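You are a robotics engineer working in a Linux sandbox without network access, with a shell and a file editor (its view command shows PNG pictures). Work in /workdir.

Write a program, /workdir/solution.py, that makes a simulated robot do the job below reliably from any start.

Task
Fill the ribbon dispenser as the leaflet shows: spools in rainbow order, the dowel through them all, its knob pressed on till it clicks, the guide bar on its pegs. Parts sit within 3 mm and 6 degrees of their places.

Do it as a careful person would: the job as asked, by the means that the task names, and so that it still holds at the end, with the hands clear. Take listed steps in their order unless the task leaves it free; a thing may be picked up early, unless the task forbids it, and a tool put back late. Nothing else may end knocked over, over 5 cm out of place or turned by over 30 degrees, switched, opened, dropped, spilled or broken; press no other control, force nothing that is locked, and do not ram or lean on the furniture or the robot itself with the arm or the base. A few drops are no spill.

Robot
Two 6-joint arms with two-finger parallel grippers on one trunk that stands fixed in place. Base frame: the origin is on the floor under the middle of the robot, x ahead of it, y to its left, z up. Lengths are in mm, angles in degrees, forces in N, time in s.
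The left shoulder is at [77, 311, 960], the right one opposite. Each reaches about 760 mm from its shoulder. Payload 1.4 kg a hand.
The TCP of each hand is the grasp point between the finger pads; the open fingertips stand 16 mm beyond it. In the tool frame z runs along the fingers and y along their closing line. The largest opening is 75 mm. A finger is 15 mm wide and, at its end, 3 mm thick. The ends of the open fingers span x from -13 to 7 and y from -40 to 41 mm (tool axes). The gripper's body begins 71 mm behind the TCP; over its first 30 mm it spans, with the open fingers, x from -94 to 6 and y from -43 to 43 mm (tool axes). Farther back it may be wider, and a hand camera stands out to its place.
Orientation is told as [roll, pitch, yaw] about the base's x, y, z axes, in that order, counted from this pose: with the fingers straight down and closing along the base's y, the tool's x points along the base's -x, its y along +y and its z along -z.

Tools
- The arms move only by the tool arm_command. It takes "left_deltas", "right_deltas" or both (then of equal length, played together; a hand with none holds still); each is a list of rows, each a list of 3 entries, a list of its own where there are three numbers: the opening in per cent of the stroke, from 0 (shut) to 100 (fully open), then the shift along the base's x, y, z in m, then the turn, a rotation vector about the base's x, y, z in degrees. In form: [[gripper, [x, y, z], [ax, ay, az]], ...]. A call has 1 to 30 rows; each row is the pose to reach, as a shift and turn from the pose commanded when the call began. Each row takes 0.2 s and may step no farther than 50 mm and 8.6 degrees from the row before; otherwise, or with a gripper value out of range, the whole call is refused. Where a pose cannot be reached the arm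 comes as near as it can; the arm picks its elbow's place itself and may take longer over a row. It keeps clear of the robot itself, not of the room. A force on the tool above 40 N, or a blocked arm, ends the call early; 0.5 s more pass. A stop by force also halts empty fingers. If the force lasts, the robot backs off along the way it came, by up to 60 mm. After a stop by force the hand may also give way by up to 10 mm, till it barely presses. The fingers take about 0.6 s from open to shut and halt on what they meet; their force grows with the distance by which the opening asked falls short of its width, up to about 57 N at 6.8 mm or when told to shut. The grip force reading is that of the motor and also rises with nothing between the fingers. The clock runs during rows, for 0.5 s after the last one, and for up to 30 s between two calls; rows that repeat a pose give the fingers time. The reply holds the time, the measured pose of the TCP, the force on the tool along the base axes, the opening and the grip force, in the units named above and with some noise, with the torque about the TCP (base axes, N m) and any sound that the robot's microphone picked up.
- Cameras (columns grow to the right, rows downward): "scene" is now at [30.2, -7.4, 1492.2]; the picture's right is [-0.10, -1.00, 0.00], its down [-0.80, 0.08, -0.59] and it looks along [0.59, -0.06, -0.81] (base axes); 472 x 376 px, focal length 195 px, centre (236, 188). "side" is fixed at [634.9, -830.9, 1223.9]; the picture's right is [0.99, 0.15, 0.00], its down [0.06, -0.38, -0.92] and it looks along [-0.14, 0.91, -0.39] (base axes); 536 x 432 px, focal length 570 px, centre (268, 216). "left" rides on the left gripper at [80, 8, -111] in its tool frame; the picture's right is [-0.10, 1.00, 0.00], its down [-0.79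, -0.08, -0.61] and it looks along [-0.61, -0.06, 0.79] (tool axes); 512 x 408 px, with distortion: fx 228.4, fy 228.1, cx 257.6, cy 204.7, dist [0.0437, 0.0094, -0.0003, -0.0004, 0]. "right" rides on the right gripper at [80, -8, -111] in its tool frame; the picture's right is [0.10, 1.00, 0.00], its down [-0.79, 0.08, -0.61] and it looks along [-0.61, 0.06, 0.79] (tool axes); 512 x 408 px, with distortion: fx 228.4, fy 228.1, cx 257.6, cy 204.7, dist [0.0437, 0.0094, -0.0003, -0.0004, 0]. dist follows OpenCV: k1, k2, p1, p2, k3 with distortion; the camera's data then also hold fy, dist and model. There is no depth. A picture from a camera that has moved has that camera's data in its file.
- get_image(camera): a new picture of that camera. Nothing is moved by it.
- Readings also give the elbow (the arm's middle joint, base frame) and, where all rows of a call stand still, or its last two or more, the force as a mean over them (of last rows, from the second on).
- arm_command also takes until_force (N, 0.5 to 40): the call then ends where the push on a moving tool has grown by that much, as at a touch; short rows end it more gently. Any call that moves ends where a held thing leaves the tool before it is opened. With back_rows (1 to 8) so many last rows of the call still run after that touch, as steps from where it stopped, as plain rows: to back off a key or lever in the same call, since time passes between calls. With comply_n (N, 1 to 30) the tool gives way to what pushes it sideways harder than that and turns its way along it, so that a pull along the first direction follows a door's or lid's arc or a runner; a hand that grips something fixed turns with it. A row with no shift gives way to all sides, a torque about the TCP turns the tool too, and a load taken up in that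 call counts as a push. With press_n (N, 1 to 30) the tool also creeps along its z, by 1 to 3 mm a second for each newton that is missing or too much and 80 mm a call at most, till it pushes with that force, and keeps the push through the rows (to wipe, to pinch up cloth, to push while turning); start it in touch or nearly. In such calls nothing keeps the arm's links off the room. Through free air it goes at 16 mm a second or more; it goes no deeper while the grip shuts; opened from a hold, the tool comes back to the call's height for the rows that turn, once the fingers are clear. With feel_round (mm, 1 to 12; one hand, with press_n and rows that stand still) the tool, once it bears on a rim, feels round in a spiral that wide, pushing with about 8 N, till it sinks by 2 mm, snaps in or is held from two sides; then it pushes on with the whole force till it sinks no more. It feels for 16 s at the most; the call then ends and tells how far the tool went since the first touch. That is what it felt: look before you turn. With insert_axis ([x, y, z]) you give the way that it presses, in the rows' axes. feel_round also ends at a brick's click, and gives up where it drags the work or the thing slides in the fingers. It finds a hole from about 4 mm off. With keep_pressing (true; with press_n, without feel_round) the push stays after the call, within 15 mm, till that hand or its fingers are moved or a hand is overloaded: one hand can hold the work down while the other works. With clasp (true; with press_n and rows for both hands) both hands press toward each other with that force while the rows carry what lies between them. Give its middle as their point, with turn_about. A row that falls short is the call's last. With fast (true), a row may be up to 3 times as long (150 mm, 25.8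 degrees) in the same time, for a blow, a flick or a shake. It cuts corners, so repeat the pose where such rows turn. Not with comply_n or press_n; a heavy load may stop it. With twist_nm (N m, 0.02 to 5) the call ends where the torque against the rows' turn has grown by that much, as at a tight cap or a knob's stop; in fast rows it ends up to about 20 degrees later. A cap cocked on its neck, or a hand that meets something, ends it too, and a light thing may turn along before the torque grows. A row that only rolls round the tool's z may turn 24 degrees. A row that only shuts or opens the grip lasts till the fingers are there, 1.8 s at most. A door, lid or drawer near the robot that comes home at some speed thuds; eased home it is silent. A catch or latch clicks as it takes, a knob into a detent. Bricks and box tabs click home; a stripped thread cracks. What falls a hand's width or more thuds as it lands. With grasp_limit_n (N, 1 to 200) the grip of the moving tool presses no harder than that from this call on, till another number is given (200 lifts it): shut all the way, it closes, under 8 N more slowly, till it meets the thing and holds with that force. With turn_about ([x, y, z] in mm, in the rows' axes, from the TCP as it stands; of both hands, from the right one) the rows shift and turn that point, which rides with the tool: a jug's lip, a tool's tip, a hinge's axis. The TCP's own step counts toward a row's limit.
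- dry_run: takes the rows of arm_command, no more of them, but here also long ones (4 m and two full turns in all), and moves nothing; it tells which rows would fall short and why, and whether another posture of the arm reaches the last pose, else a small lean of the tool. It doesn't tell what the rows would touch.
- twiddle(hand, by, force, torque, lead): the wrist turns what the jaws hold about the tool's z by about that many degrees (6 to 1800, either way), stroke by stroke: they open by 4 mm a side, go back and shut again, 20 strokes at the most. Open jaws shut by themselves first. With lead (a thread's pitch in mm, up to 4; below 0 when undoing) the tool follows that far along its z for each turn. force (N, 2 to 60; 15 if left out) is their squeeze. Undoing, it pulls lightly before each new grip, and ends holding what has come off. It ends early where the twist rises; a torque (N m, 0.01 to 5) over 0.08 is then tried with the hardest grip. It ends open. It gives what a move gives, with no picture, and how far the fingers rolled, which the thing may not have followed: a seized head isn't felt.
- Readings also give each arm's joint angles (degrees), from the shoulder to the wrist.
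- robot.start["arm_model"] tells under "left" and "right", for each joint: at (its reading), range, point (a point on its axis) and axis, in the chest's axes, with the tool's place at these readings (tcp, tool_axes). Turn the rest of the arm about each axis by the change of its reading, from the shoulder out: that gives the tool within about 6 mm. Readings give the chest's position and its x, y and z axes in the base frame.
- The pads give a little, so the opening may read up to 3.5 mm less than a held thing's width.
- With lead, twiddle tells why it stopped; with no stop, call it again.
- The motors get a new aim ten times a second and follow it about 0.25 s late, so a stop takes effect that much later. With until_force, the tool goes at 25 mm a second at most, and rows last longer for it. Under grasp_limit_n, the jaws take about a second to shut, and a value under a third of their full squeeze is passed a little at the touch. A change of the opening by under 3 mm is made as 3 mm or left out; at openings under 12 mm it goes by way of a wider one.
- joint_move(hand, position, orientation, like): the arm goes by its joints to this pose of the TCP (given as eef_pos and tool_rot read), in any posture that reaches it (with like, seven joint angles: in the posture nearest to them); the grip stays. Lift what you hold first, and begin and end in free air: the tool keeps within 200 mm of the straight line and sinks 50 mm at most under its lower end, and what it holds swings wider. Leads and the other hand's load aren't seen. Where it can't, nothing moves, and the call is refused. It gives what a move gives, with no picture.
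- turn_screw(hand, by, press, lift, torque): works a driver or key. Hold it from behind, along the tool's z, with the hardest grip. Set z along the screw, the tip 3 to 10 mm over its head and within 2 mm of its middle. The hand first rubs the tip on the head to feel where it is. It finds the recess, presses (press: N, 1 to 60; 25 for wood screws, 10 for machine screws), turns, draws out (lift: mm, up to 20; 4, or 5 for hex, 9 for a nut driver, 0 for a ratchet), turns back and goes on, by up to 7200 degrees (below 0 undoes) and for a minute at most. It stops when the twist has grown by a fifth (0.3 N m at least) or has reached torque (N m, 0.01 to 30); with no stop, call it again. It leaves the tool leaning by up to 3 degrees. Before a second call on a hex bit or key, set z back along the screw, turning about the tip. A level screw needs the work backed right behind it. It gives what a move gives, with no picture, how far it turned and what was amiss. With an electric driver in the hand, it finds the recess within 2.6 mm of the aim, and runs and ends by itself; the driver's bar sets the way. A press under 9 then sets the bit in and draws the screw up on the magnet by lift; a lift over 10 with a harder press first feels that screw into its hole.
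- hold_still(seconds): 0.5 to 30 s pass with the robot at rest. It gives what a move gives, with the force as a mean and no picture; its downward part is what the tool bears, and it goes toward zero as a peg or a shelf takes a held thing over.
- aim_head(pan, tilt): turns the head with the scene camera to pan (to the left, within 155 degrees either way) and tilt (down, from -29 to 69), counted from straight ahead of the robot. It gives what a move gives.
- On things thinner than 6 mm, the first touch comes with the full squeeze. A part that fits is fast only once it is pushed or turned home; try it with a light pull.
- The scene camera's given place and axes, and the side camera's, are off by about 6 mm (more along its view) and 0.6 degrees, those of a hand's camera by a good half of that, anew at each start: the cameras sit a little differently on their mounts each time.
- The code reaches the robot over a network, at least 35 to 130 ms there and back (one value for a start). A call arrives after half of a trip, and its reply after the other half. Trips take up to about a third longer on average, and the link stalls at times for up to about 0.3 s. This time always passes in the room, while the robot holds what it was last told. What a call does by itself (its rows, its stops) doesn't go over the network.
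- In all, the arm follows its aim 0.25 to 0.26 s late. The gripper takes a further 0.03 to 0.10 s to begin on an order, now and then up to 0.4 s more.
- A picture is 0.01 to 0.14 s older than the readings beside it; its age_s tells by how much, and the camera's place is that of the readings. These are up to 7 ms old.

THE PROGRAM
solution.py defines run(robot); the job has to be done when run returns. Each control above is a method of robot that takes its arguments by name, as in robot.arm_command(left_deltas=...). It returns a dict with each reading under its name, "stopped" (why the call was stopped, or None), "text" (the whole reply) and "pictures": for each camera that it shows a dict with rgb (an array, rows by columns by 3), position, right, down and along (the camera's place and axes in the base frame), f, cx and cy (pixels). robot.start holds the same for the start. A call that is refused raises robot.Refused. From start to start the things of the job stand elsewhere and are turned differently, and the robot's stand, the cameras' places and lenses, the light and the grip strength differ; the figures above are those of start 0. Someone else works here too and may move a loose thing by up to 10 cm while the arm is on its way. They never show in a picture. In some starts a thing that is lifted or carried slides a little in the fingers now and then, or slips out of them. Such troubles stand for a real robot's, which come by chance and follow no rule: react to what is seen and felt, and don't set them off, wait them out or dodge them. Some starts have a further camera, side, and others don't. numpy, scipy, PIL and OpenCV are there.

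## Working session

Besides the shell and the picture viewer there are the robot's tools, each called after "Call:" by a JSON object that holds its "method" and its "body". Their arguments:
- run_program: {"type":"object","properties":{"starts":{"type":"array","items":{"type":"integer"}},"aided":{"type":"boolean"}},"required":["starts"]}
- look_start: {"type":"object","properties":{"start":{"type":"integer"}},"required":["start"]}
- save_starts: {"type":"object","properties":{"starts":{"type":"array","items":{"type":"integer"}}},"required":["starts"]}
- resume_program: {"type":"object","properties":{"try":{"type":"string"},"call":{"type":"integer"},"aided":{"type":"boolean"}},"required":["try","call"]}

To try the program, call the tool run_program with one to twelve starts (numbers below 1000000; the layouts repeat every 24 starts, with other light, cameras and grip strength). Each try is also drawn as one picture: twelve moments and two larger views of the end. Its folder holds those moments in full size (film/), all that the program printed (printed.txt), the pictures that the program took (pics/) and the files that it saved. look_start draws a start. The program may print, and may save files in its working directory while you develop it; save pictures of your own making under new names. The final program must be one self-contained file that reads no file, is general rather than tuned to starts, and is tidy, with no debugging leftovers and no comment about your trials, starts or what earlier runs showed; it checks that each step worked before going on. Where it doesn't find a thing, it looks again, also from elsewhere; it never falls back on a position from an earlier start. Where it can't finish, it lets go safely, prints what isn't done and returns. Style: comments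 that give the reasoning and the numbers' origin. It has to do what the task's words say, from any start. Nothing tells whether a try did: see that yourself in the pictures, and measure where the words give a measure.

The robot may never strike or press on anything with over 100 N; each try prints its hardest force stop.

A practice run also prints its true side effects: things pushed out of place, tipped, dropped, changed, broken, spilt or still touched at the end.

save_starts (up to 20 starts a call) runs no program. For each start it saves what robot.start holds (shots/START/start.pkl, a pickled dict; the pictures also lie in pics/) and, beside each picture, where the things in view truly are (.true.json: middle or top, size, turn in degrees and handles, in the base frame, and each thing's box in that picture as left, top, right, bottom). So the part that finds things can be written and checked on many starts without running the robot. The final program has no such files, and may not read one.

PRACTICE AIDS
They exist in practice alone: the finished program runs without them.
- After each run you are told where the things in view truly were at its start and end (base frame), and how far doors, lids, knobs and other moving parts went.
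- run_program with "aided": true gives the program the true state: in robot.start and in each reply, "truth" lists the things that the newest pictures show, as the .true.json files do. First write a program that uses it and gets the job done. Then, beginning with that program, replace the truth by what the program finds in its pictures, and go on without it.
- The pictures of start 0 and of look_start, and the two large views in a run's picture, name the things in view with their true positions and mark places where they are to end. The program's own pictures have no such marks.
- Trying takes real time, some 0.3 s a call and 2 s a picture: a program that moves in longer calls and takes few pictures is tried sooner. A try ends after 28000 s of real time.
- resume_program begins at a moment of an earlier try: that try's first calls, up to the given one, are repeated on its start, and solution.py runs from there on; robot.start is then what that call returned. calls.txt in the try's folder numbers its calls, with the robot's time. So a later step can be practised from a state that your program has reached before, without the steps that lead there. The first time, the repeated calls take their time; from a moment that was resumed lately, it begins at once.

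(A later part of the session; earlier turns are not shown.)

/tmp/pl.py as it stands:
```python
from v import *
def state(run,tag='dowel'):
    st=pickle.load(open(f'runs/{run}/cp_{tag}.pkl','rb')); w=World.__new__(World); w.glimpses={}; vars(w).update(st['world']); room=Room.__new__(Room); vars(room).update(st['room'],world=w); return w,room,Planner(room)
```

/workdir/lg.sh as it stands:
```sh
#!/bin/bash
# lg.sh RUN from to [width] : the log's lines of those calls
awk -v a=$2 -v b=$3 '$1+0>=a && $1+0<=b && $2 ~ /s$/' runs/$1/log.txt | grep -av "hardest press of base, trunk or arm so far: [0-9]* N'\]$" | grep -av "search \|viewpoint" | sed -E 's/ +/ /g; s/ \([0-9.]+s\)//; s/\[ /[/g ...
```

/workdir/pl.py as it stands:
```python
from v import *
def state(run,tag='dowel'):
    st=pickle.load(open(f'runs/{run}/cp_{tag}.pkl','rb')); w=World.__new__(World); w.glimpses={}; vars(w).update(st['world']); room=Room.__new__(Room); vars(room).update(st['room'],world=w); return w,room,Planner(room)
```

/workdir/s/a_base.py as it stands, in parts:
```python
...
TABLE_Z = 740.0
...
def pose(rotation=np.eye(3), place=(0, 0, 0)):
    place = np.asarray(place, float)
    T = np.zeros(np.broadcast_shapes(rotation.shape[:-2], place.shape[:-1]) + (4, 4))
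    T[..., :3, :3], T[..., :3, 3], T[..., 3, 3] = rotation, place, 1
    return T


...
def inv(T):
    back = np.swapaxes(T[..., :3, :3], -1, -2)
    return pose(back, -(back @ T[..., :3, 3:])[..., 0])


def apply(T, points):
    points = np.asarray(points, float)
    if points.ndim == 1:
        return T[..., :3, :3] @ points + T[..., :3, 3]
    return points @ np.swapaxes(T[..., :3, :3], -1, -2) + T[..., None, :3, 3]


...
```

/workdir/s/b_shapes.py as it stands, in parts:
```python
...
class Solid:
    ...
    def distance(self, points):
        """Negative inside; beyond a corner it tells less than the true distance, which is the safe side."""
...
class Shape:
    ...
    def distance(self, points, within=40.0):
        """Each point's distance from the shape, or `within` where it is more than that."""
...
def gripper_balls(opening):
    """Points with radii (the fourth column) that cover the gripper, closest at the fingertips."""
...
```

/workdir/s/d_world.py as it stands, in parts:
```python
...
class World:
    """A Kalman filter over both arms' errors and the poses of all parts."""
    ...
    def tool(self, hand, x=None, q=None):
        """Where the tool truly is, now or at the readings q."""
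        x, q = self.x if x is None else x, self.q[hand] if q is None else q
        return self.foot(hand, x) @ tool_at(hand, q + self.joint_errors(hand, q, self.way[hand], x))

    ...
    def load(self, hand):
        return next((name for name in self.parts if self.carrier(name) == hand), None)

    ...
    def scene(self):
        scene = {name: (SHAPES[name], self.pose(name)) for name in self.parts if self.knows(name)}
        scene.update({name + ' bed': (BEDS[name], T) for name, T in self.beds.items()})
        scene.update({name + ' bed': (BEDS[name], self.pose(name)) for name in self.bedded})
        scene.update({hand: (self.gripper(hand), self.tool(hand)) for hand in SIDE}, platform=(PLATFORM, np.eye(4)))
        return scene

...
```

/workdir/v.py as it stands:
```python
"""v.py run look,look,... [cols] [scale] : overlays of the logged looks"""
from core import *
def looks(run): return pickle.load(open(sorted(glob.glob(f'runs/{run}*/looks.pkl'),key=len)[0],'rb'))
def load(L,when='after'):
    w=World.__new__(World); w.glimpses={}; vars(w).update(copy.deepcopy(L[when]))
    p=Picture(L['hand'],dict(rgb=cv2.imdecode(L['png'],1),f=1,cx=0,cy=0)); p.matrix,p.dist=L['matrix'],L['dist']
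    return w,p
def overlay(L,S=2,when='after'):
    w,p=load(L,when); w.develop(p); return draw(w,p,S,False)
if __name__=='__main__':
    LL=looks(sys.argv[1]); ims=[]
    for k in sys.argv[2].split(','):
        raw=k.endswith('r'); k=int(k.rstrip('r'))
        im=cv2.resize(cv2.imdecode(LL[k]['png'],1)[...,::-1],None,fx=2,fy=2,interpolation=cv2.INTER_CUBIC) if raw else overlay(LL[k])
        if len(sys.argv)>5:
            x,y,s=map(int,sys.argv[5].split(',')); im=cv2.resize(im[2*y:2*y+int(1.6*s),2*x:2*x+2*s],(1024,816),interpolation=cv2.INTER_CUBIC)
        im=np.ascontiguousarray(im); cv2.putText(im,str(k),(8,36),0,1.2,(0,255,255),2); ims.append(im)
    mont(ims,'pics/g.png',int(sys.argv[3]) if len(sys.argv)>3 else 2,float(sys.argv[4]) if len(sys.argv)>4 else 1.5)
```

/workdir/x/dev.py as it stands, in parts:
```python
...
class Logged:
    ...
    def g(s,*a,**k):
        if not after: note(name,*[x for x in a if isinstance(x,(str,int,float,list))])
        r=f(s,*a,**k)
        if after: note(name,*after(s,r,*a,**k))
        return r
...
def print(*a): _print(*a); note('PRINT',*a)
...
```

View /workdir/runs/026_start132/film.png

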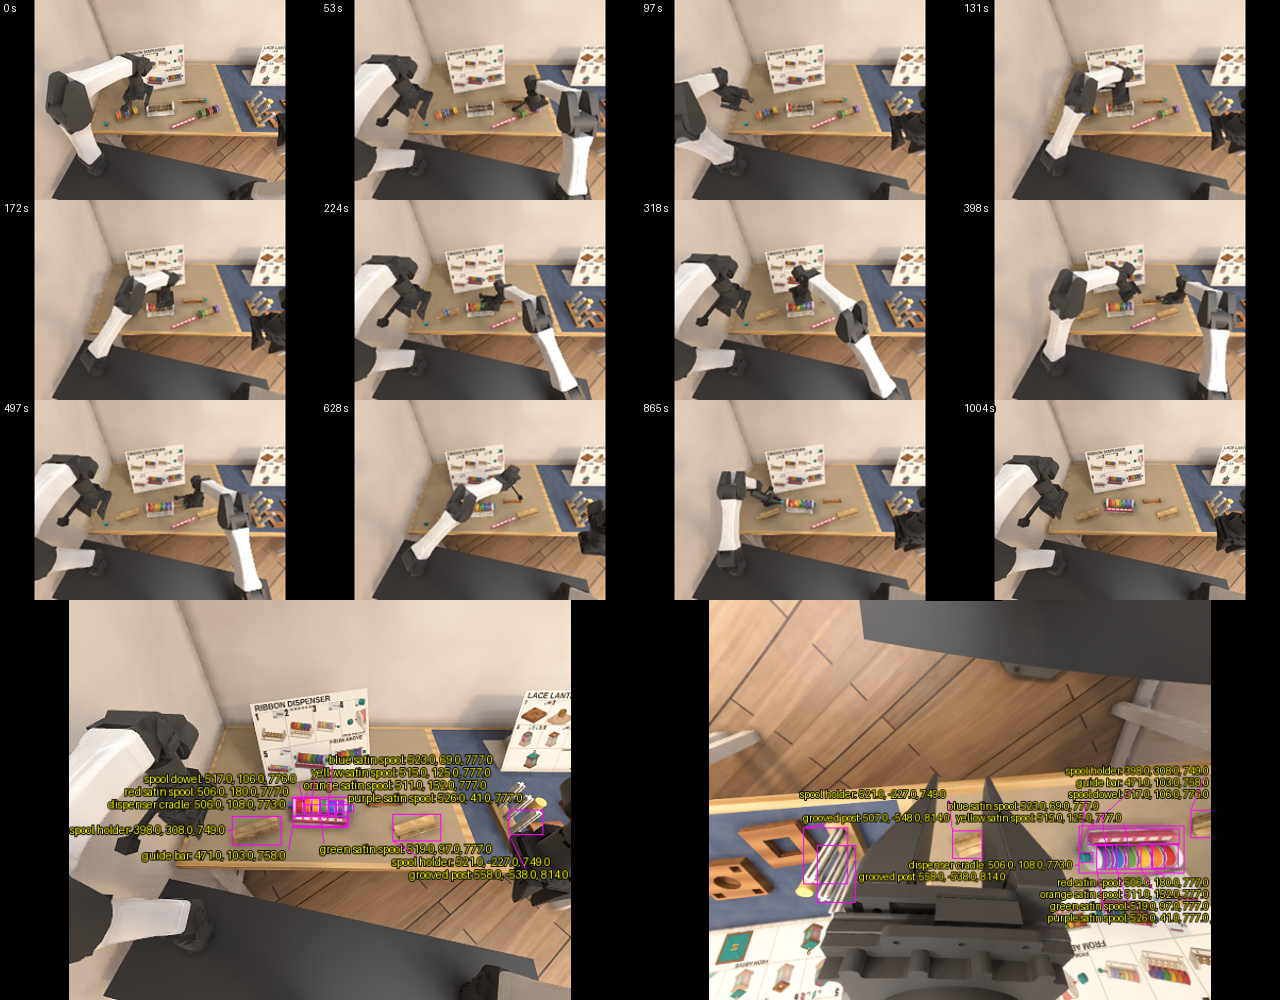

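```bash
cd /workdir; export OMP_NUM_THREADS=1; cat > /tmp/q.py <<'E'
from pl import *
LL=looks('026_start132'); last=None
for i,L in enumerate(LL):
    w=World.__new__(World); w.glimpses={}; vars(w).update(L['after'])
    if 'knob' in w.parts:
        s=(tuple(np.round(w.pose('knob')[:3,3]/8)*8),w.misses['knob'])
        if s!=last: print(i,L['n'],L['hand'],np.round(w.pose('knob')[:3,3]),w.pose('knob')[:3,0].round(1),w.misses['knob']); last=s
for tag in ('spools','dowel','knob'):
    w,room,P=state('026_start132',tag); print(tag,{k:np.round(v) for k,v in room.admitted.items() if k in('knob','bar','dowel','cradle')}); print(np.round(room.ground[ConvexHull(room.ground).vertices]).tolist())
print(pickle.load(open('walls.pkl','rb'))[12])
E
python3 - < /tmp/q.py; grep -a "kno " runs/026_start132/log.txt | head -8 | cut -c1-200; grep -a "m:knob" runs/026_start132/log.txt | head -3 | cut -c1-250
```

```text
2 2 right [ 619. -215.  750.] [ 0. -0. -1.] 0
9 30 left [ 620. -222.  750.] [ 0. -0. -1.] 0
21 71 right [ 621. -223.  750.] [ 0. -0. -1.] 2
85 287 left [311. 416. 750.] [ 0.  0. -1.] 0
102 352 left [502. 234. 803.] [ 0.1 -1.  -0. ] 0
103 354 left [503. 221. 778.] [ 0.1 -1.  -0. ] 0
109 369 left [505. 213. 777.] [ 0.1 -1.  -0. ] 0
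110 372 left [504. 200. 777.] [ 0.1 -1.   0. ] 0
121 410 left [502. 196. 777.] [ 0.1 -1.   0. ] 0
spools {'dowel': array([ 617., -220.,  757.]), 'cradle': array([479., 105., 740.]), 'bar': array([407., -65., 750.]), 'knob': array([ 619., -215.,  750.])}
[[288.0, 416.0], [350.0, 8.0], [453.0, -189.0], [463.0, -208.0], [464.0, -208.0], [518.0, -300.0], [565.0, -275.0], [630.0, -226.0], [630.0, -204.0], [580.0, -16.0], [340.0, 627.0], [318.0, 630.0], [288.0, 416.0]]
dowel {'dowel': array([ 617., -220.,  757.]), 'cradle': array([470.,  92., 740.]), 'bar': array([403., -79., 750.]), 'knob': array([ 619., -215.,  750.])}
[[288.0, 416.0], [348.0, -6.0], [464.0, -208.0], [518.0, -300.0], [565.0, -275.0], [630.0, -226.0], [630.0, -204.0], [580.0, -16.0], [340.0, 627.0], [318.0, 630.0], [288.0, 416.0]]
knob {'dowel': array([ 617., -220.,  757.]), 'cradle': array([501.,  93., 740.]), 'bar': array([403., -79., 750.]), 'knob': array([311., 416., 750.])}
[[288.0, 416.0], [348.0, -6.0], [464.0, -208.0], [518.0, -300.0], [565.0, -275.0], [630.0, -226.0], [630.0, -204.0], [538.0, 188.0], [340.0, 627.0], [318.0, 630.0], [288.0, 416.0]]
(array([ 0.21, -0.98,  0.  ]), np.float64(-459.75542144242456))
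  2    24s look#2 r  cra 0.91/279, gre 0.67/138, bar 0.98/150, red 0.76/134, yel 0.84/128, pur 0.77/111, kno 1.00/14 (39.8s)
287   701s look#85 l ('knob',) cra 0.68/78, red 0.95/20, kno 1.00/14 (1.8s)
306   739s look#91 l ('knob',) kno 1.00/24 m:bar1 (0.4s)
312   758s look#92 l ('knob',) kno 1.00/23 m:bar1 (0.2s)
318   781s look#93 l ('knob',) cra 0.89/129, red 0.86/21, gre 0.67/36, blu 0.89/35 !15, pur 0.81/36, kno 0.96/24 m:bar1 (2.1s)
340   836s look#99 l ('knob',) kno 1.00/23 m:bar2 (0.3s)
344   850s look#100 l ('knob',) kno 0.96/23 m:bar2 (0.2s)
346   852s look#101 l ('knob',) kno 0.89/19 m:bar2 (0.2s)
 71   196s look#21 r ('green',) cra 1.00/21, gre 0.84/114, pur 0.70/125, bar 0.97/78, dow 0.61/153 m:knob2 (13.7s)
 73   201s look#22 r ('green',) cra 1.00/17, gre 0.85/128, pur 0.70/111, bar 0.98/53, dow 0.82/125 m:knob2 (4.6s)
 80   217s look#23 r ('cradle',) cra 0.85/220, red 0.90/67, ora 0.72/86, yel 0.85/66, gre 0.84/76, bar 0.95/111 m:knob2 (5.9s)
```

```bash
cd /workdir; sed -n 340,545p s/d_world.py
```

```text
        x, P, surprise = self.learn(hand, name, sighting)
        if surprise > 25:
            self.nudge(name, 3, 3)
            x, P, surprise = self.learn(hand, name, sighting)
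        self.x, self.P = x, P

    def follow(self, picture, name):
        """Looks for a part about where it should be."""
        place, covariance = prior = self.expected(picture.hand, name)
        corners = SHAPES[name].corners
        if picture.sees(apply(place, corners)).sum() < 3 or norm(place[:3, 3]) > 750:
            return Sighting(place, None, None, 0, 0)
        draws = twist(self.random.multivariate_normal(np.zeros(6), covariance, 20))
        scatter = picture.project(apply(place @ draws, corners)) - picture.project(apply(place, corners))
        if np.median(norm(scatter)) > 2.5:
            place = self.match_colours(picture, name, place, covariance, self.scene())[0]
        return self.sight(picture, name, place, prior)

    def fork(self):
        world = copy.copy(self)
        for field in ('x', 'P', 'q', 'opening', 'parts', 'beds', 'bedded', 'misses'):
            setattr(world, field, getattr(self, field).copy())
        return world

    def follow_further(self, picture, name, poor, by=0):
        """The part fits poorly where it should be. Has it been pushed, has it slid in the fingers, or is it
        so far further along its length?"""
        world, (carrier, place) = self.fork(), self.parts[name]
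        world.parts[name] = carrier, place @ shift(by * X)
        world.nudge(name, *((3, 2) if by else (6, 8)))
        sighting = world.follow(picture, name)
        if sighting.count < fewest(name) or sighting.share <= max(poor.share + 0.12, 0.5):
            return poor
        self.P, self.parts = world.P, world.parts
        return sighting

    def suppose(self, name, lie, T):
        """A copy of the world in which the part lies in that way, near T or anywhere else on the table."""
        world = self.fork()
        mm, degrees = LIES[kind(name)][lie][2:4]
        world.put(name, 'table', T, along(T, spread([150, 150, mm], [degrees, degrees, 30])))
        if lie == 0 and name in BEDS and name not in self.beds:
            world.bedded.add(name)
        return world

    def clues(self, picture, name, others):
        """What the patches of a part's paint tell: a ray, the part's point that lies about on it, to how many mm,
        and a heading to count from. A cradle is also known by its spools, and the bar by either end."""
        camera, spools = self.camera(picture.hand), [key for key in RAINBOW if self.carrier(key) == name]
        for mark in dict.fromkeys([name] * (len(spools) < 3) + spools[:1] + spools[-1:]):
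            (paint, least, most), point = MARKS[mark], 0 * X if mark == name else HOMES[mark][:3, 3]
            for patch in picture.patches(paint):
                sights = picture.rays(patch)
                rays = sights @ camera[:3, :3].T
                far = (TABLE_Z + 15 - camera[2, 3]) / np.minimum(rays[:, 2], -1e-3)
                ray, area = unit(rays.mean(0)), (far ** 2 * sights[:, 2] ** 3).sum() / picture.matrix[0, 0] ** 2
                if not (0 < far.mean() < 650 and ray[2] < -0.35 and least < area < most):
                    continue
                _, seen, owner = cast(camera[:3, 3], rays[::len(rays) // 10], others)
                if ((seen == PAINT[paint]) & (owner != 'knob')).mean() > 0.4:  # it is some other part
                    continue
                if name != 'bar':
                    yield ray, point, {'cradle': 25, 'spool': 9}.get(kind(mark), 3), 0
                    continue
                spots = rays * far[:, None]
                axis = np.linalg.eigh(np.cov(spots.T))[1][:, -1]
                lengthwise = (spots - spots.mean(0)) @ axis
                for middle in (lengthwise.min() + 95, lengthwise.max() - 95):
                    yield unit(spots.mean(0) + middle * axis), point, 6, np.degrees(np.arctan2(axis[1], axis[0]))

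    def guesses(self, picture, name, lies):
        """The part laid on each clue in each way: misfit, lie, pose, place in the camera's frame, covariance."""
        camera, own = self.camera(picture.hand), [name, *([name + ' bed'] if name in self.bedded else [])]
        others = {key: entry for key, entry in self.scene().items() if key not in own and self.carrier(key) != name}
        for (ray, point, mm, ahead), lie in itertools.product(self.clues(picture, name, others), lies):
            rotation, height, _, _, headings, degrees = LIES[kind(name)][lie]
            where = camera[:3, 3] + ray * (TABLE_Z + max(height + point[2], 10) - camera[2, 3]) / ray[2]
            poses = turns(Z, ahead + np.array(headings)) @ turn(rotation, -point * [1, 1, 0])
            poses = moved(poses, [*where[:2], TABLE_Z + height])
            world = self.suppose(name, lie, poses[0])
            near = {key: entry for key, entry in others.items() if norm(entry[1][:3, 3] - where) < 90 and key != 'knob'}
            group = {key: (shape, inv(poses[0]) @ T) for key, (shape, T) in world.scene().items() if key not in others}
            known = np.linalg.inv(along(inv(poses[0]), world.expected(picture.hand, name)[1]))
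            for T in poses:
                # What the clue tells: the point is about on the ray, and the heading about the one tried.
                aside = (np.eye(3) - np.outer(ray, ray)) @ lever(T[:3, :3] @ point) / mm
                doubt = along(T, np.linalg.inv(known + aside.T @ aside + spread(0, Z / degrees)))
                scene = {**near, **{key: (shape, T @ place) for key, (shape, place) in group.items()}}
                place, misfit = self.match_colours(picture, name, inv(camera) @ T, doubt, scene, (80, 40))
                yield misfit + 0.03 * lie, lie, T, place, doubt

    def discover(self, picture, name, lies):
        """Looks for a part anywhere on the table. The more edges bear a guess out, the less its colours have to."""
        best, score = None, 0
        for misfit, lie, T, place, doubt in sorted(self.guesses(picture, name, lies), key=lambda guess: guess[0])[:4]:
            if misfit > 0.6:
                break
            self.glimpses.setdefault(name, T[:3, 3])
            world = self.suppose(name, lie, T)
            for share in (0.5, 0.1):
                scene = world.scene_as_if(picture.hand, name, place)[1]
                place, misfit = self.match_colours(picture, name, place, share * doubt, scene, (150, 100, 80))
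            sighting = world.sight(picture, name, place, world.expected(picture.hand, name))
            enough = sighting.count >= {'knob': 14, 'spool': 25}.get(kind(name), 50) and sighting.share > 0.6
            credit = 0.6 * max(sighting.share - 0.75, 0) * (sighting.count >= 50)
            plausible = misfit < np.interp(sighting.count, (50, 200), (0.33, 0.47)) + credit
            if enough and plausible and sighting.share - misfit > score:
                best, score = (world, sighting), sighting.share - misfit
        if best:
            self.become(best[0])
            del self.glimpses[name]
            self.accept(picture.hand, name, best[1])
            # From afar the dowel's head passes for the knob.
            if name == 'dowel' and self.knows('knob') and norm(self.between('dowel', 'knob')[:3, 3]) < 20:
                self.lose('knob')
        return bool(best)

    def try_knob(self, picture, lie):
        """A copy of the world in which the knob lies so, and how well that fits. Its hole shows as a spot
        that is half as bright as the face around it."""
        world, T = self.fork(), moved(lie, [*self.pose('knob')[:2, 3], TABLE_Z + 10.5])
        world.put('knob', 'table', T, along(T, spread([5, 5, 0.5], [0.2, 0.2, 7])))
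        sighting = world.follow(picture, 'knob')
        if sighting.share > 0.3:
            world.accept(picture.hand, 'knob', sighting)
        facing = -unit(sighting.place[:3, 3]) @ sighting.place[:3, 0]
        rings = np.multiply.outer([2.5, 7], turns(X, range(0, 360, 30))[:, :3, 1]) + 10 * np.sign(facing) * X
        spot, face = sample(picture.light, picture.project(apply(sighting.place, rings)))
        dark = np.percentile(spot, 25) < 0.75 * np.median(face)
        return world, sighting.share + 0.4 * (facing if dark else min(-facing, 0))

    def become(self, world):
        vars(self).update(vars(world))

    def fit_fingers(self, picture):
        """The outline of the open fingers tells how the camera sits on the hand."""
        a, b = FINGER_OUTLINE[:-1], FINGER_OUTLINE[1:]
        points = np.vstack([a + (b - a) * t for t in (0.2, 0.5, 0.8)]) + self.opening[picture.hand] / 2 * Y
        points, directions = np.vstack([points, points * [1, -1, 1]]), np.tile(unit(b - a), (3, 1))
        directions = np.vstack([directions, directions * [-1, 1, -1]])
        place, J = self.in_camera(picture.hand, picture.hand)
        prior = place, J @ self.P @ J.T + spread(0.3, 0.2)
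        for reach in (10, 6, 3, 2):
            uv, normal = picture.across(apply(place, points), directions @ place[:3, :3].T)
            offset, found = picture.finger_edges(uv, normal, reach)
            targets, no_bias = uv + offset[:, None] * normal, np.zeros((found.sum(), 1))
            place, information, pull, offs = self.fit(
                picture, place, prior, points[found], targets[found], normal[found], reach / 3, no_bias)
        if (np.abs(offs) < 0.9).sum() > 0.75 * len(points):
            # The outline's own errors are the same in every picture, so each counts for little.
            sighting = Sighting(place, information / 4, pull / 4, 1, len(offs))
            self.x, self.P, _ = self.learn(picture.hand, picture.hand, sighting)
            return True
        return False

    def develop(self, picture):
        """Marks what the gripper hides, and takes the camera's colour cast from its black."""
        hand, uv = picture.hand, picture.grid(3)
        lens = self.lens(hand)
        aloft, rays = shift(2000 * Z), picture.rays(uv) @ lens[:3, :3].T  # aloft, the table is out of the way
        seen = cast(apply(aloft, lens[:3, 3]), rays, {hand: (self.gripper(hand), aloft)})[2]
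        gripper = (seen == hand).reshape(uv.shape[:2]).astype(np.uint8)
        inner, outer = (change(gripper, np.ones((size, size))) for change, size in ((cv2.erode, 3), (cv2.dilate, 9)))
        inner, outer = (mask.repeat(3, 0).repeat(3, 1)[:picture.size[1], :picture.size[0]] > 0
                        for mask in (inner, outer))
        black = np.median(picture.rgb[inner], 0) + 0.5
        self.casts[hand].append(black / black.mean())
        picture.balance(GRIPPER_TINT / np.mean(self.casts[hand], 0), black.mean(), inner, outer)

    def study(self, picture, wanted=()):
        """Learns all that a picture shows, and returns the names of the parts that it was sure of.
        Those that are wanted are also looked for in the ways in which a fallen part may lie."""
        hand, seen = picture.hand, set()
        if not self.load(hand) and self.opening[hand] > 30:
            self.fit_fingers(picture)
        self.develop(picture)
        for name in filter(self.knows, SHAPES):
            self.nudge(name, 0.05, 0.03)
            sighting = self.follow(picture, name)
            matters = name in wanted or self.carrier(name) in SIDE
            if matters and sighting.count >= fewest(name) and sighting.share < 0.7:
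                sighting = self.follow_further(picture, name, sighting)
            for by in (-28, 28):  # the bar's labels repeat, so its fit may be off by one of them
                if name == 'bar' and self.carrier(name) == 'table' and sighting.count >= 50 and sighting.share < 0.85:
                    sighting = self.follow_further(picture, name, sighting, by)
            if sighting.count >= fewest(name) and sighting.share > 0.5:
                self.accept(hand, name, sighting)
                self.misses[name] = 0
                seen.add(name)
            elif sighting.count >= 25 and sighting.share < 0.35 and self.carrier(name) == 'table':
                # Under 25 degrees it may stand against the floor, where its edges can't be told.
                self.misses[name] += int(unit((self.camera(hand) - self.pose(name))[:3, 3])[2] > 0.42)
        for name in SHAPES:
            sought = name in wanted or self.misses[name] or name not in self.parts
            if sought and name not in seen and self.carrier(name) not in SIDE:
                if self.discover(picture, name, range(len(LIES[kind(name)]) if name in wanted else 1)):
                    seen.add(name)
        return seen
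```

```bash
cd /workdir; export OMP_NUM_THREADS=1; grep -a "look#" runs/026_start132/log.txt | head -24 | cut -c1-200; grep -n -A8 "def lose\|def knows\|def put" s/d_world.py
```

```text
  0     0s look#0 l  cra 0.82/165, ora 0.76/109, gre 0.78/110, blu 0.93/55, dow 0.64/50 (67.5s)
  0     0s look#1 r  cra 0.85/124, bar 0.83/78 (16.0s)
  2    24s look#2 r  cra 0.91/279, gre 0.67/138, bar 0.98/150, red 0.76/134, yel 0.84/128, pur 0.77/111, kno 1.00/14 (39.8s)
  5    43s look#3 r ('red',) red 0.73/86, gre 0.81/172 (5.6s)
  7    46s look#4 r ('red',) red 0.52/71, gre 0.73/179 (7.3s)
 15    64s look#5 r ('cradle',) cra 0.95/389 !16, red 0.68/137, ora 0.89/53 (8.5s)
 18    70s look#6 r ('cradle',) cra 0.96/252, red 0.63/130 (5.8s)
 20    73s look#7 r ('cradle', 'red') cra 0.84/236, red 0.64/122 (8.3s)
 25    81s look#8 r ('red',) cra 0.83/251, red 0.75/107, yel 0.86/49, blu 0.65/31, dow 0.53/15 !37 (2.2s)
 30    99s look#9 l ('orange',) ora 0.94/125 m:dowel1 (7.3s)
 32   104s look#10 l ('orange',) ora 0.86/165, blu 0.85/122 m:dowel2 (11.9s)
 34   108s look#11 l ('orange',) ora 0.86/181, blu 0.75/150 m:dowel2 (4.8s)
 41   127s look#12 l ('cradle',) cra 0.91/325 !17, ora 0.69/157, gre 0.77/61, pur 0.71/28, bar 0.51/67 m:dowel2 (2.7s)
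 43   131s look#13 l ('cradle',) cra 0.81/177, red 0.84/61, ora 0.86/139 m:bar1 m:dowel2 (4.6s)
 45   134s look#14 l ('cradle', 'orange') cra 0.66/205, red 0.87/39, ora 0.82/121 m:bar1 m:dowel2 (4.5s)
 50   142s look#15 l ('orange',) cra 0.77/317, red 0.88/57, ora 0.91/69 m:bar1 m:dowel2 (5.6s)
 52   151s look#16 l ('yellow',) cra 0.76/110, red 0.91/22, ora 0.56/34, yel 0.75/171, blu 0.71/130 !35 m:bar1 m:dowel2 (5.9s)
 54   155s look#17 l ('yellow',) cra 0.74/58, yel 0.76/180, blu 0.73/156 m:bar1 m:dowel2 (3.3s)
 60   166s look#18 l ('cradle',) cra 0.98/167, red 0.89/79, ora 0.65/106, yel 0.74/141 m:bar2 m:dowel2 (13.7s)
 62   172s look#19 l ('cradle', 'yellow') cra 0.79/201, red 0.87/75, ora 0.72/95, yel 0.76/119 m:bar2 m:dowel2 (4.9s)
 67   180s look#20 l ('yellow',) cra 0.81/279, red 0.82/72, ora 0.68/92, yel 0.81/52 m:bar2 m:dowel2 (2.9s)
 71   196s look#21 r ('green',) cra 1.00/21, gre 0.84/114, pur 0.70/125, bar 0.97/78, dow 0.61/153 m:knob2 (13.7s)
 73   201s look#22 r ('green',) cra 1.00/17, gre 0.85/128, pur 0.70/111, bar 0.98/53, dow 0.82/125 m:knob2 (4.6s)
 80   217s look#23 r ('cradle',) cra 0.85/220, red 0.90/67, ora 0.72/86, yel 0.85/66, gre 0.84/76, bar 0.95/111 m:knob2 (5.9s)
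136:    def put(self, name, carrier, T, covariance):
137-        """From now on the part rides on the carrier, and starts from the pose T (base frame)."""
138-        if name in self.bedded and carrier != 'table':
139-            self.beds[name] = self.pose(name)
140-        self.bedded.discard(name)
141-        at = self.at[name]
142-        self.x[at], self.P[at], self.P[:, at] = 0, 0, 0
143-        self.parts[name], self.misses[name] = (carrier, inv(self.pose(carrier)) @ T), 0
144-        self.add_doubt(name, covariance)
--
164:    def knows(self, name):
165-        return name in self.parts and self.misses[name] < 2
166-
167:    def lose(self, name):
168-        """The part is not where it was thought to be. That place is kept as a hint for the search."""
169-        if name != 'cradle':
170-            self.put(name, 'table', self.pose(name), spread(30, 30))
171-        self.misses[name] = 2
172-
173-    def arm_moved(self, hand, q, way):
174-        """What was learnt of the drift fades as the joints go on: half of it in some 10 degrees."""
175-        at, kept = self.at[hand, 'drift'], np.exp(-norm(q - self.q[hand]) / 30 - np.abs(way - self.way[hand]) / 8)
```

```bash
cd /workdir; export OMP_NUM_THREADS=1; python3 v.py 026_start132 0,2,9,21 2 1.5 && echo ok; for r in runs/02[1-6]_*; do grep -a "look#" $r/log.txt | grep -a -m1 "dow [0-9]" | sed -E 's/.*look#([0-9]+).*(dow [0-9.]+\/[0-9]+).*/\1:\2/'; done | tr '\n' ' '
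```

```text
ok
5:dow 0.84/117 5:dow 0.83/127 4:dow 0.83/134 2:dow 0.74/97 2:dow 0.81/136 4:dow 0.80/126 3:dow 0.85/114 6:dow 0.79/57 4:dow 0.82/79 4:dow 0.79/113 4:dow 0.66/59 2:dow 0.81/102 3:dow 0.81/94 6:dow 0.76/116 2:dow 0.79/115 10:dow 0.83/75 2:dow 0.70/123 10:dow 0.80/127 2:dow 0.77/82 2:dow 0.75/111 4:dow 0.77/122 3:dow 0.77/142 2:dow 0.66/133 4:dow 0.76/111 7:dow 1.00/20 4:dow 0.76/76 4:dow 0.83/118 6:dow 0.77/139 5:dow 0.81/70 1:dow 0.80/97 2:dow 0.82/98 2:dow 0.78/117 2:dow 0.81/119 4:dow 0.80/119 2:dow 0.77/78 2:dow 0.73/101 4:dow 0.75/102 4:dow 0.68/95 4:dow 0.83/127 4:dow 0.83/122 4:dow 0.81/104 1:dow 0.80/97 2:dow 0.76/93 8:dow 0.79/157 2:dow 0.73/100 5:dow 0.81/163 3:dow 0.80/120 2:dow 0.85/130 2:dow 0.77/137 3:dow 0.83/81 4:dow 0.82/102 8:dow 0.80/129 2:dow 0.87/90 4:dow 0.78/112 2:dow 0.68/77 8:dow 0.72/132 0:dow 0.64/50 3:dow 0.84/88 2:dow 0.72/95 2:dow 0.77/104 4:dow 0.88/88 
```

View /workdir/pics/g.png

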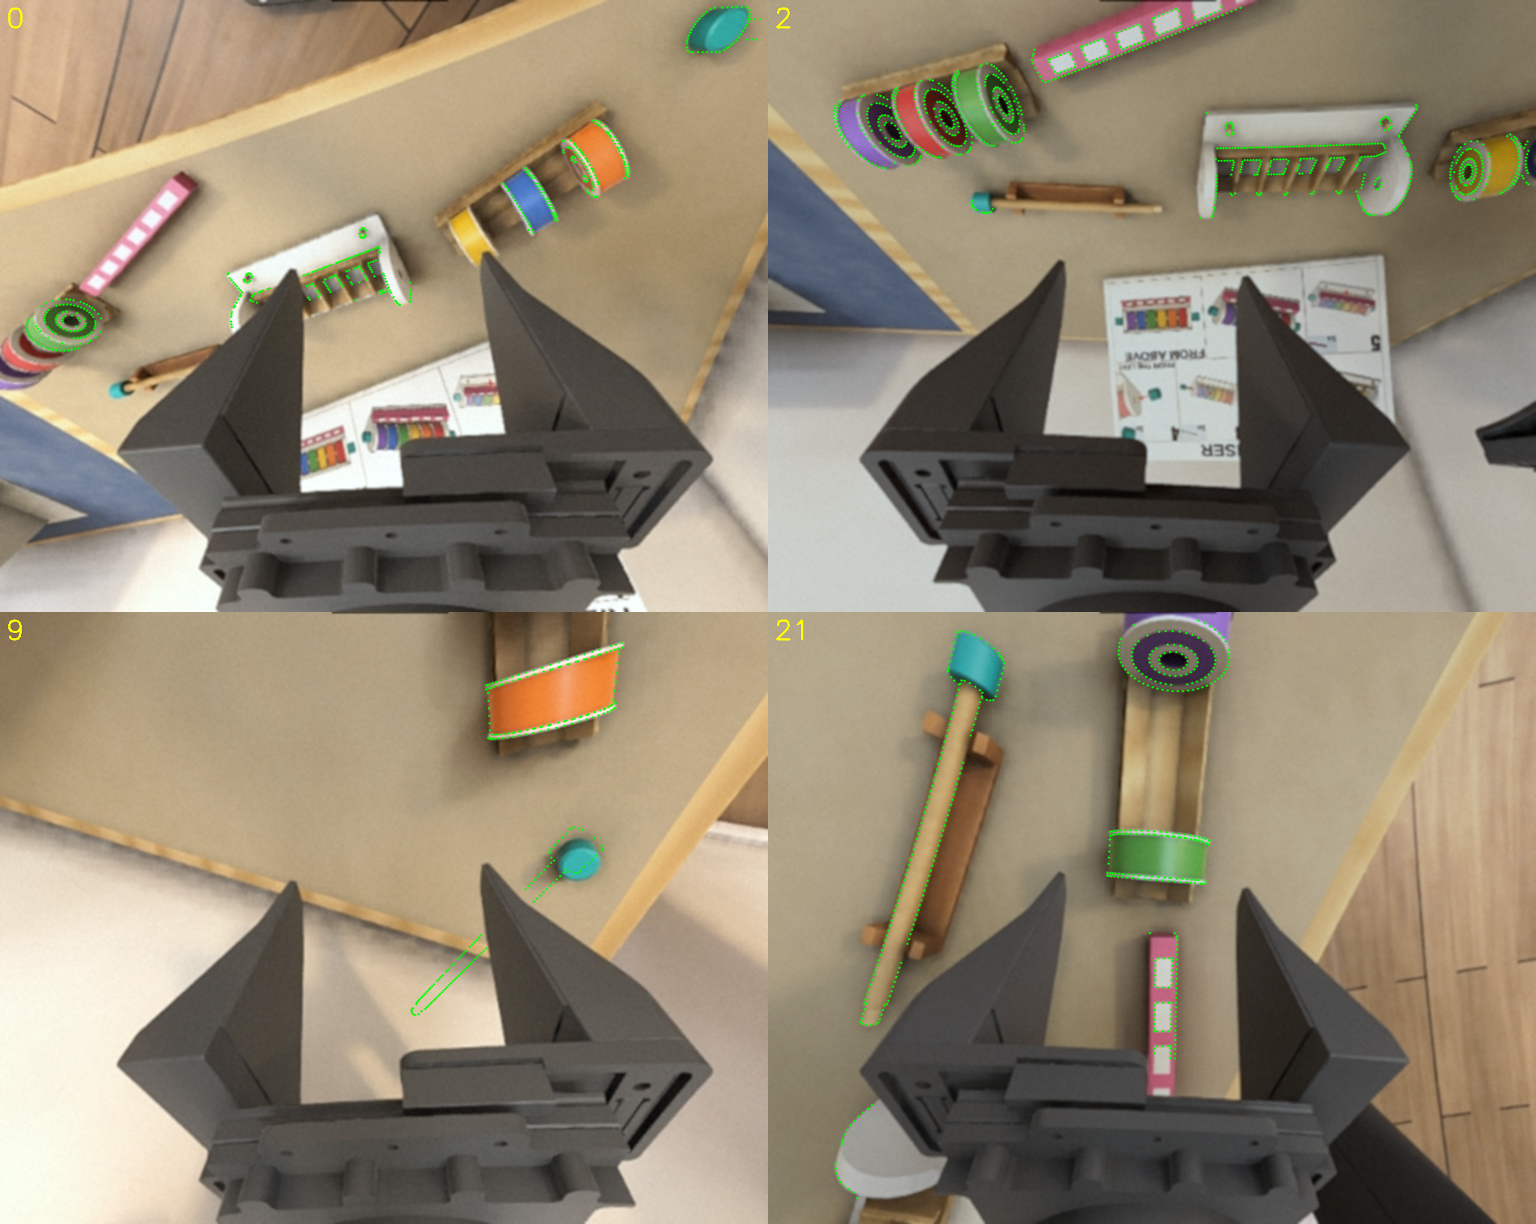

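```bash
cd /workdir; export OMP_NUM_THREADS=1; cat > /tmp/gap.py <<'E'
from pl import *
def gaps(run,k,hand):
    w,p=load(looks(run)[k]); g=gripper_balls(w.opening[hand]); c=apply(w.tool(hand),g[:,:3]); out=[('table',round((c[:,2]-g[:,3]).min()-TABLE_Z,1),np.round(g[(c[:,2]-g[:,3]).argmin()]))]
    for n,(s,T) in w.scene().items():
        if n!=hand:
            d=s.distance(apply(inv(T),c),200)-g[:,3]
            if d.min()<25: out.append((n,round(d.min(),1),np.round(g[d.argmin()])))
    print(run,k,hand,np.round(w.q[hand]),out); return w
E
cat /tmp/gap.py > /tmp/q.py; echo "
for k in (105,106,107,111,112): w=gaps('026_start132',k,'right')
print({k:np.round(twist_of(v)) for k,v in w.beds.items()})" >> /tmp/q.py; python3 - < /tmp/q.py; python3 v.py 026_start132 104,106,107,112 2 1.3 && echo ok; for x in "123 purple" "126 purple" "136 dowel"; do set -- $x; n=$(grep -a "held up" runs/026_start$1/log.txt | head -1 | awk '{print $1}'); echo "== $1 $n"; ./lg.sh 026_start$1 $((n-12)) $((n+6)) 150; done
```

```text
026_start132 105 right [ 15.  67.  51.  59.  51. 103.] [('table', np.float64(59.7), array([-92.,  42., -58.,   5.])), ('red bed', np.float64(17.0), array([ -44.,    0., -115.,   40.])), ('green bed', np.float64(16.7), array([ -44.,    0., -115.,   40.]))]
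026_start132 106 right [ 18.  71.  49.  56.  51. 105.] [('table', np.float64(37.2), array([-92.,  42., -58.,   5.])), ('cradle', np.float64(18.1), array([ 2., 19., 16.,  0.])), ('dowel', np.float64(6.5), array([-7., 17., 16.,  0.])), ('red bed', np.float64(17.0), array([ -44.,    0., -115.,   40.])), ('green bed', np.float64(11.6), array([-80., -30., -80.,  16.]))]
026_start132 107 right [ 19.  72.  51.  51.  50. 108.] [('table', np.float64(19.4), array([-92.,  42., -58.,   5.])), ('cradle', np.float64(5.2), array([ 2., 12., 16.,  0.])), ('dowel', np.float64(-0.7), array([-4., 10.,  8.,  0.])), ('purple', np.float64(16.1), array([ 2., 12., 16.,  0.])), ('red bed', np.float64(13.6), array([ -44.,    0., -166.,   40.])), ('green bed', np.float64(8.7), array([-80., -30., -80.,  16.])), ('dowel bed', np.float64(14.8), array([-92.,  42., -58.,   5.]))]
026_start132 111 right [ 19.  75.  44.  57.  51. 106.] [('table', np.float64(22.2), array([-92.,  42., -58.,   5.])), ('cradle', np.float64(5.5), array([ 2., 10., 16.,  0.])), ('dowel', np.float64(-0.6), array([ -4., -10.,   8.,   0.])), ('purple', np.float64(16.4), array([ 2., 12., 16.,  0.])), ('red bed', np.float64(20.6), array([ -44.,    0., -166.,   40.])), ('green bed', np.float64(11.7), array([-92., -42., -79.,   5.])), ('dowel bed', np.float64(17.3), array([-32.,  19., -20.,   0.]))]
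026_start132 112 right [ 19.  78.  38.  61.  51. 106.] [('table', np.float64(22.2), array([-92.,  42., -58.,   5.])), ('cradle', np.float64(5.2), array([ 2., 10., 16.,  0.])), ('dowel', np.float64(-0.7), array([ -4., -10.,   8.,   0.])), ('purple', np.float64(16.2), array([ 2., 12., 16.,  0.])), ('green bed', np.float64(13.7), array([-92., -42., -79.,   5.])), ('dowel bed', np.float64(17.5), array([-32.,  19., -20.,   0.]))]
{'red': array([ 507., -232.,  774.,    0.,   -0.,  119.]), 'orange': array([372., 350., 774.,   0.,  -0., 121.]), 'yellow': array([430., 255., 775.,  -0.,   0., 122.]), 'green': array([ 483., -189.,  775.,   -0.,    0.,  119.]), 'blue': array([400., 301., 774.,  -0.,   0., 122.]), 'purple': array([ 535., -285.,  775.,   -1.,    0.,  119.]), 'dowel': array([ 616., -220.,  758.,    0.,    0.,  -77.])}
ok
== 123 122
110 291s slide r err [0.5 -0.7 -0.6] 0.2° F [0.2 -0.1 -0.3]
111 291s look#35 r ('purple',) dow 0.66/56
112 293s slide r err [0. -0.5 0.3] 0.1° F [0.9 -0.1 0.7]
113 295s set_grip r 0 -> 53.0
114 297s seat_for purple held [-0.8 -0. 6.3] axis [0.98 0. -0.18] seat [70. 11. 41.]
114 297s approach right cradle
119 308s look#36 r ('cradle',) cra 0.94/134 !22, bar 0.97/120, kno 1.00/13
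119 308s seat_for purple held [-0.9 0.1 5.9] axis [0.98 -0. -0.18] seat [70. 11. 41.]
122 313s PRINT purple: the right hand was held up 33 mm short
122 313s seat_for purple held [-0.9 0.1 5.9] axis [0.98 -0. -0.18] seat [70. 11. 41.]
122 313s approach right cradle
123 315s slide r err [1.4 1.6 5.7] 0.4° F [-1.6 -0.8 0.7]
126 318s look#37 r ('cradle',) cra 0.87/145, bar 0.99/117, kno 1.00/13
126 318s seat_for purple held [-0.9 0.1 5.9] axis [0.98 -0. -0.18] seat [70. 11. 45.]
127 322s slide r err [-1.8 -1.1 -5.8] 0.5° F [2. 1.3 0.1]
128 322s look#38 r ('cradle', 'purple') cra 0.92/96, bar 0.97/78, kno 1.00/14
== 126 105
 93 232s look#30 l ('blue',) cra 0.85/176, bar 0.76/126
 93 232s fetch purple
 93 232s park right
 93 232s close_on left purple 54 0
 93 232s approach left purple
 95 239s look#31 l ('purple',) dow 0.62/95
 96 242s slide l err [0.1 -0.4 1. ] 0.2° F [-0.7 -0.3 0.2]
 97 242s look#32 l ('purple',) dow 0.55/80
 98 244s slide l err [-0.5 -1. -0.2] 0.3° F [-1.6 0.4 0.8]
 99 246s set_grip l 0 -> 52.4
100 248s seat_for purple held [-5.6 -0. 6.1] axis [-0.87 -0. 0.5 ] seat [70. 11. 37.]
100 248s approach left cradle
102 253s look#33 l ('cradle',) cra 0.75/103, dow 0.80/44
102 253s seat_for purple held [-5.8 -0. 7. ] axis [-0.86 -0.01 0.5 ] seat [70. 11. 37.]
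105 259s PRINT purple: the left hand was held up 35 mm short
105 259s seat_for purple held [-5.8 -0. 7. ] axis [-0.86 -0.01 0.5 ] seat [70. 11. 37.]
105 259s approach left cradle
107 261s look#34 l ('cradle',) cra 0.84/110 !15, dow 0.75/36
107 261s seat_for purple held [-5.9 -0. 7.1] axis [-0.86 -0.01 0.51] seat [70. 11. 37.]
108 266s slide l err [-0.2 -0.2 -2.7] 0.7° F [-0.3 0.3 -0.6]
109 266s look#35 l ('cradle', 'purple') cra 0.93/60, bar 0.52/21, dow 0.77/35 MISS purple
110 268s slide l err [-0.8 -0.3 -0.2] 0.4° F [-1.4 0.8 -0.1]
111 270s slide l err [-0.3 -0.8 3.7] 0.4° F [-0.3 0.8 0.9]
111 270s let_go left 59.4
== 136 216
204 487s look#64 l ('dowel',) cra 0.92/86 MISS dowel
204 487s park left
205 499s park right
206 503s park left
206 503s park right
206 503s grip_dowel [(<<run_path>.Grasps object at 0x7faf54670910>, [(array([[1. , 0. , 0. , 7.52],
206 503s park right
206 503s close_on left dowel 22 5
206 503s approach left dowel
208 508s look#65 l ('dowel',) cra 0.88/120, bar 0.81/42 MISS dowel
209 515s slide l err [0.7 -0.2 6. ] 0.4° F [1.5 0.2 4.4]
210 515s look#66 l ('dowel',) cra 0.92/115, bar 0.81/43 MISS dowel
213 524s REPLY ['stopped in row 4 (left hand): the held thing left the tool; the commanded pose is now the measured one']
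214 525s let_go left 44
215 526s set_grip l 44 -> 43.7
216 528s PRINT dowel: the left hand was held up 27 mm short
216 528s park left
217 531s park right
217 531s park left
217 531s park right
217 531s grip_dowel [(<<run_path>.Grasps object at 0x7faf54670910>, [(array([[1. , 0. , 0. , 7.53],
217 531s park right
217 531s close_on left dowel 22 5
217 531s approach left dowel
217 531s inspect dowel left
219 537s look#67 l ('dowel',) cra 0.89/97, bar 0.97/102, dow 0.76/38 !23
222 542s look#68 l ('dowel',) cra 0.88/106, bar 1.00/27, dow 0.74/42
```

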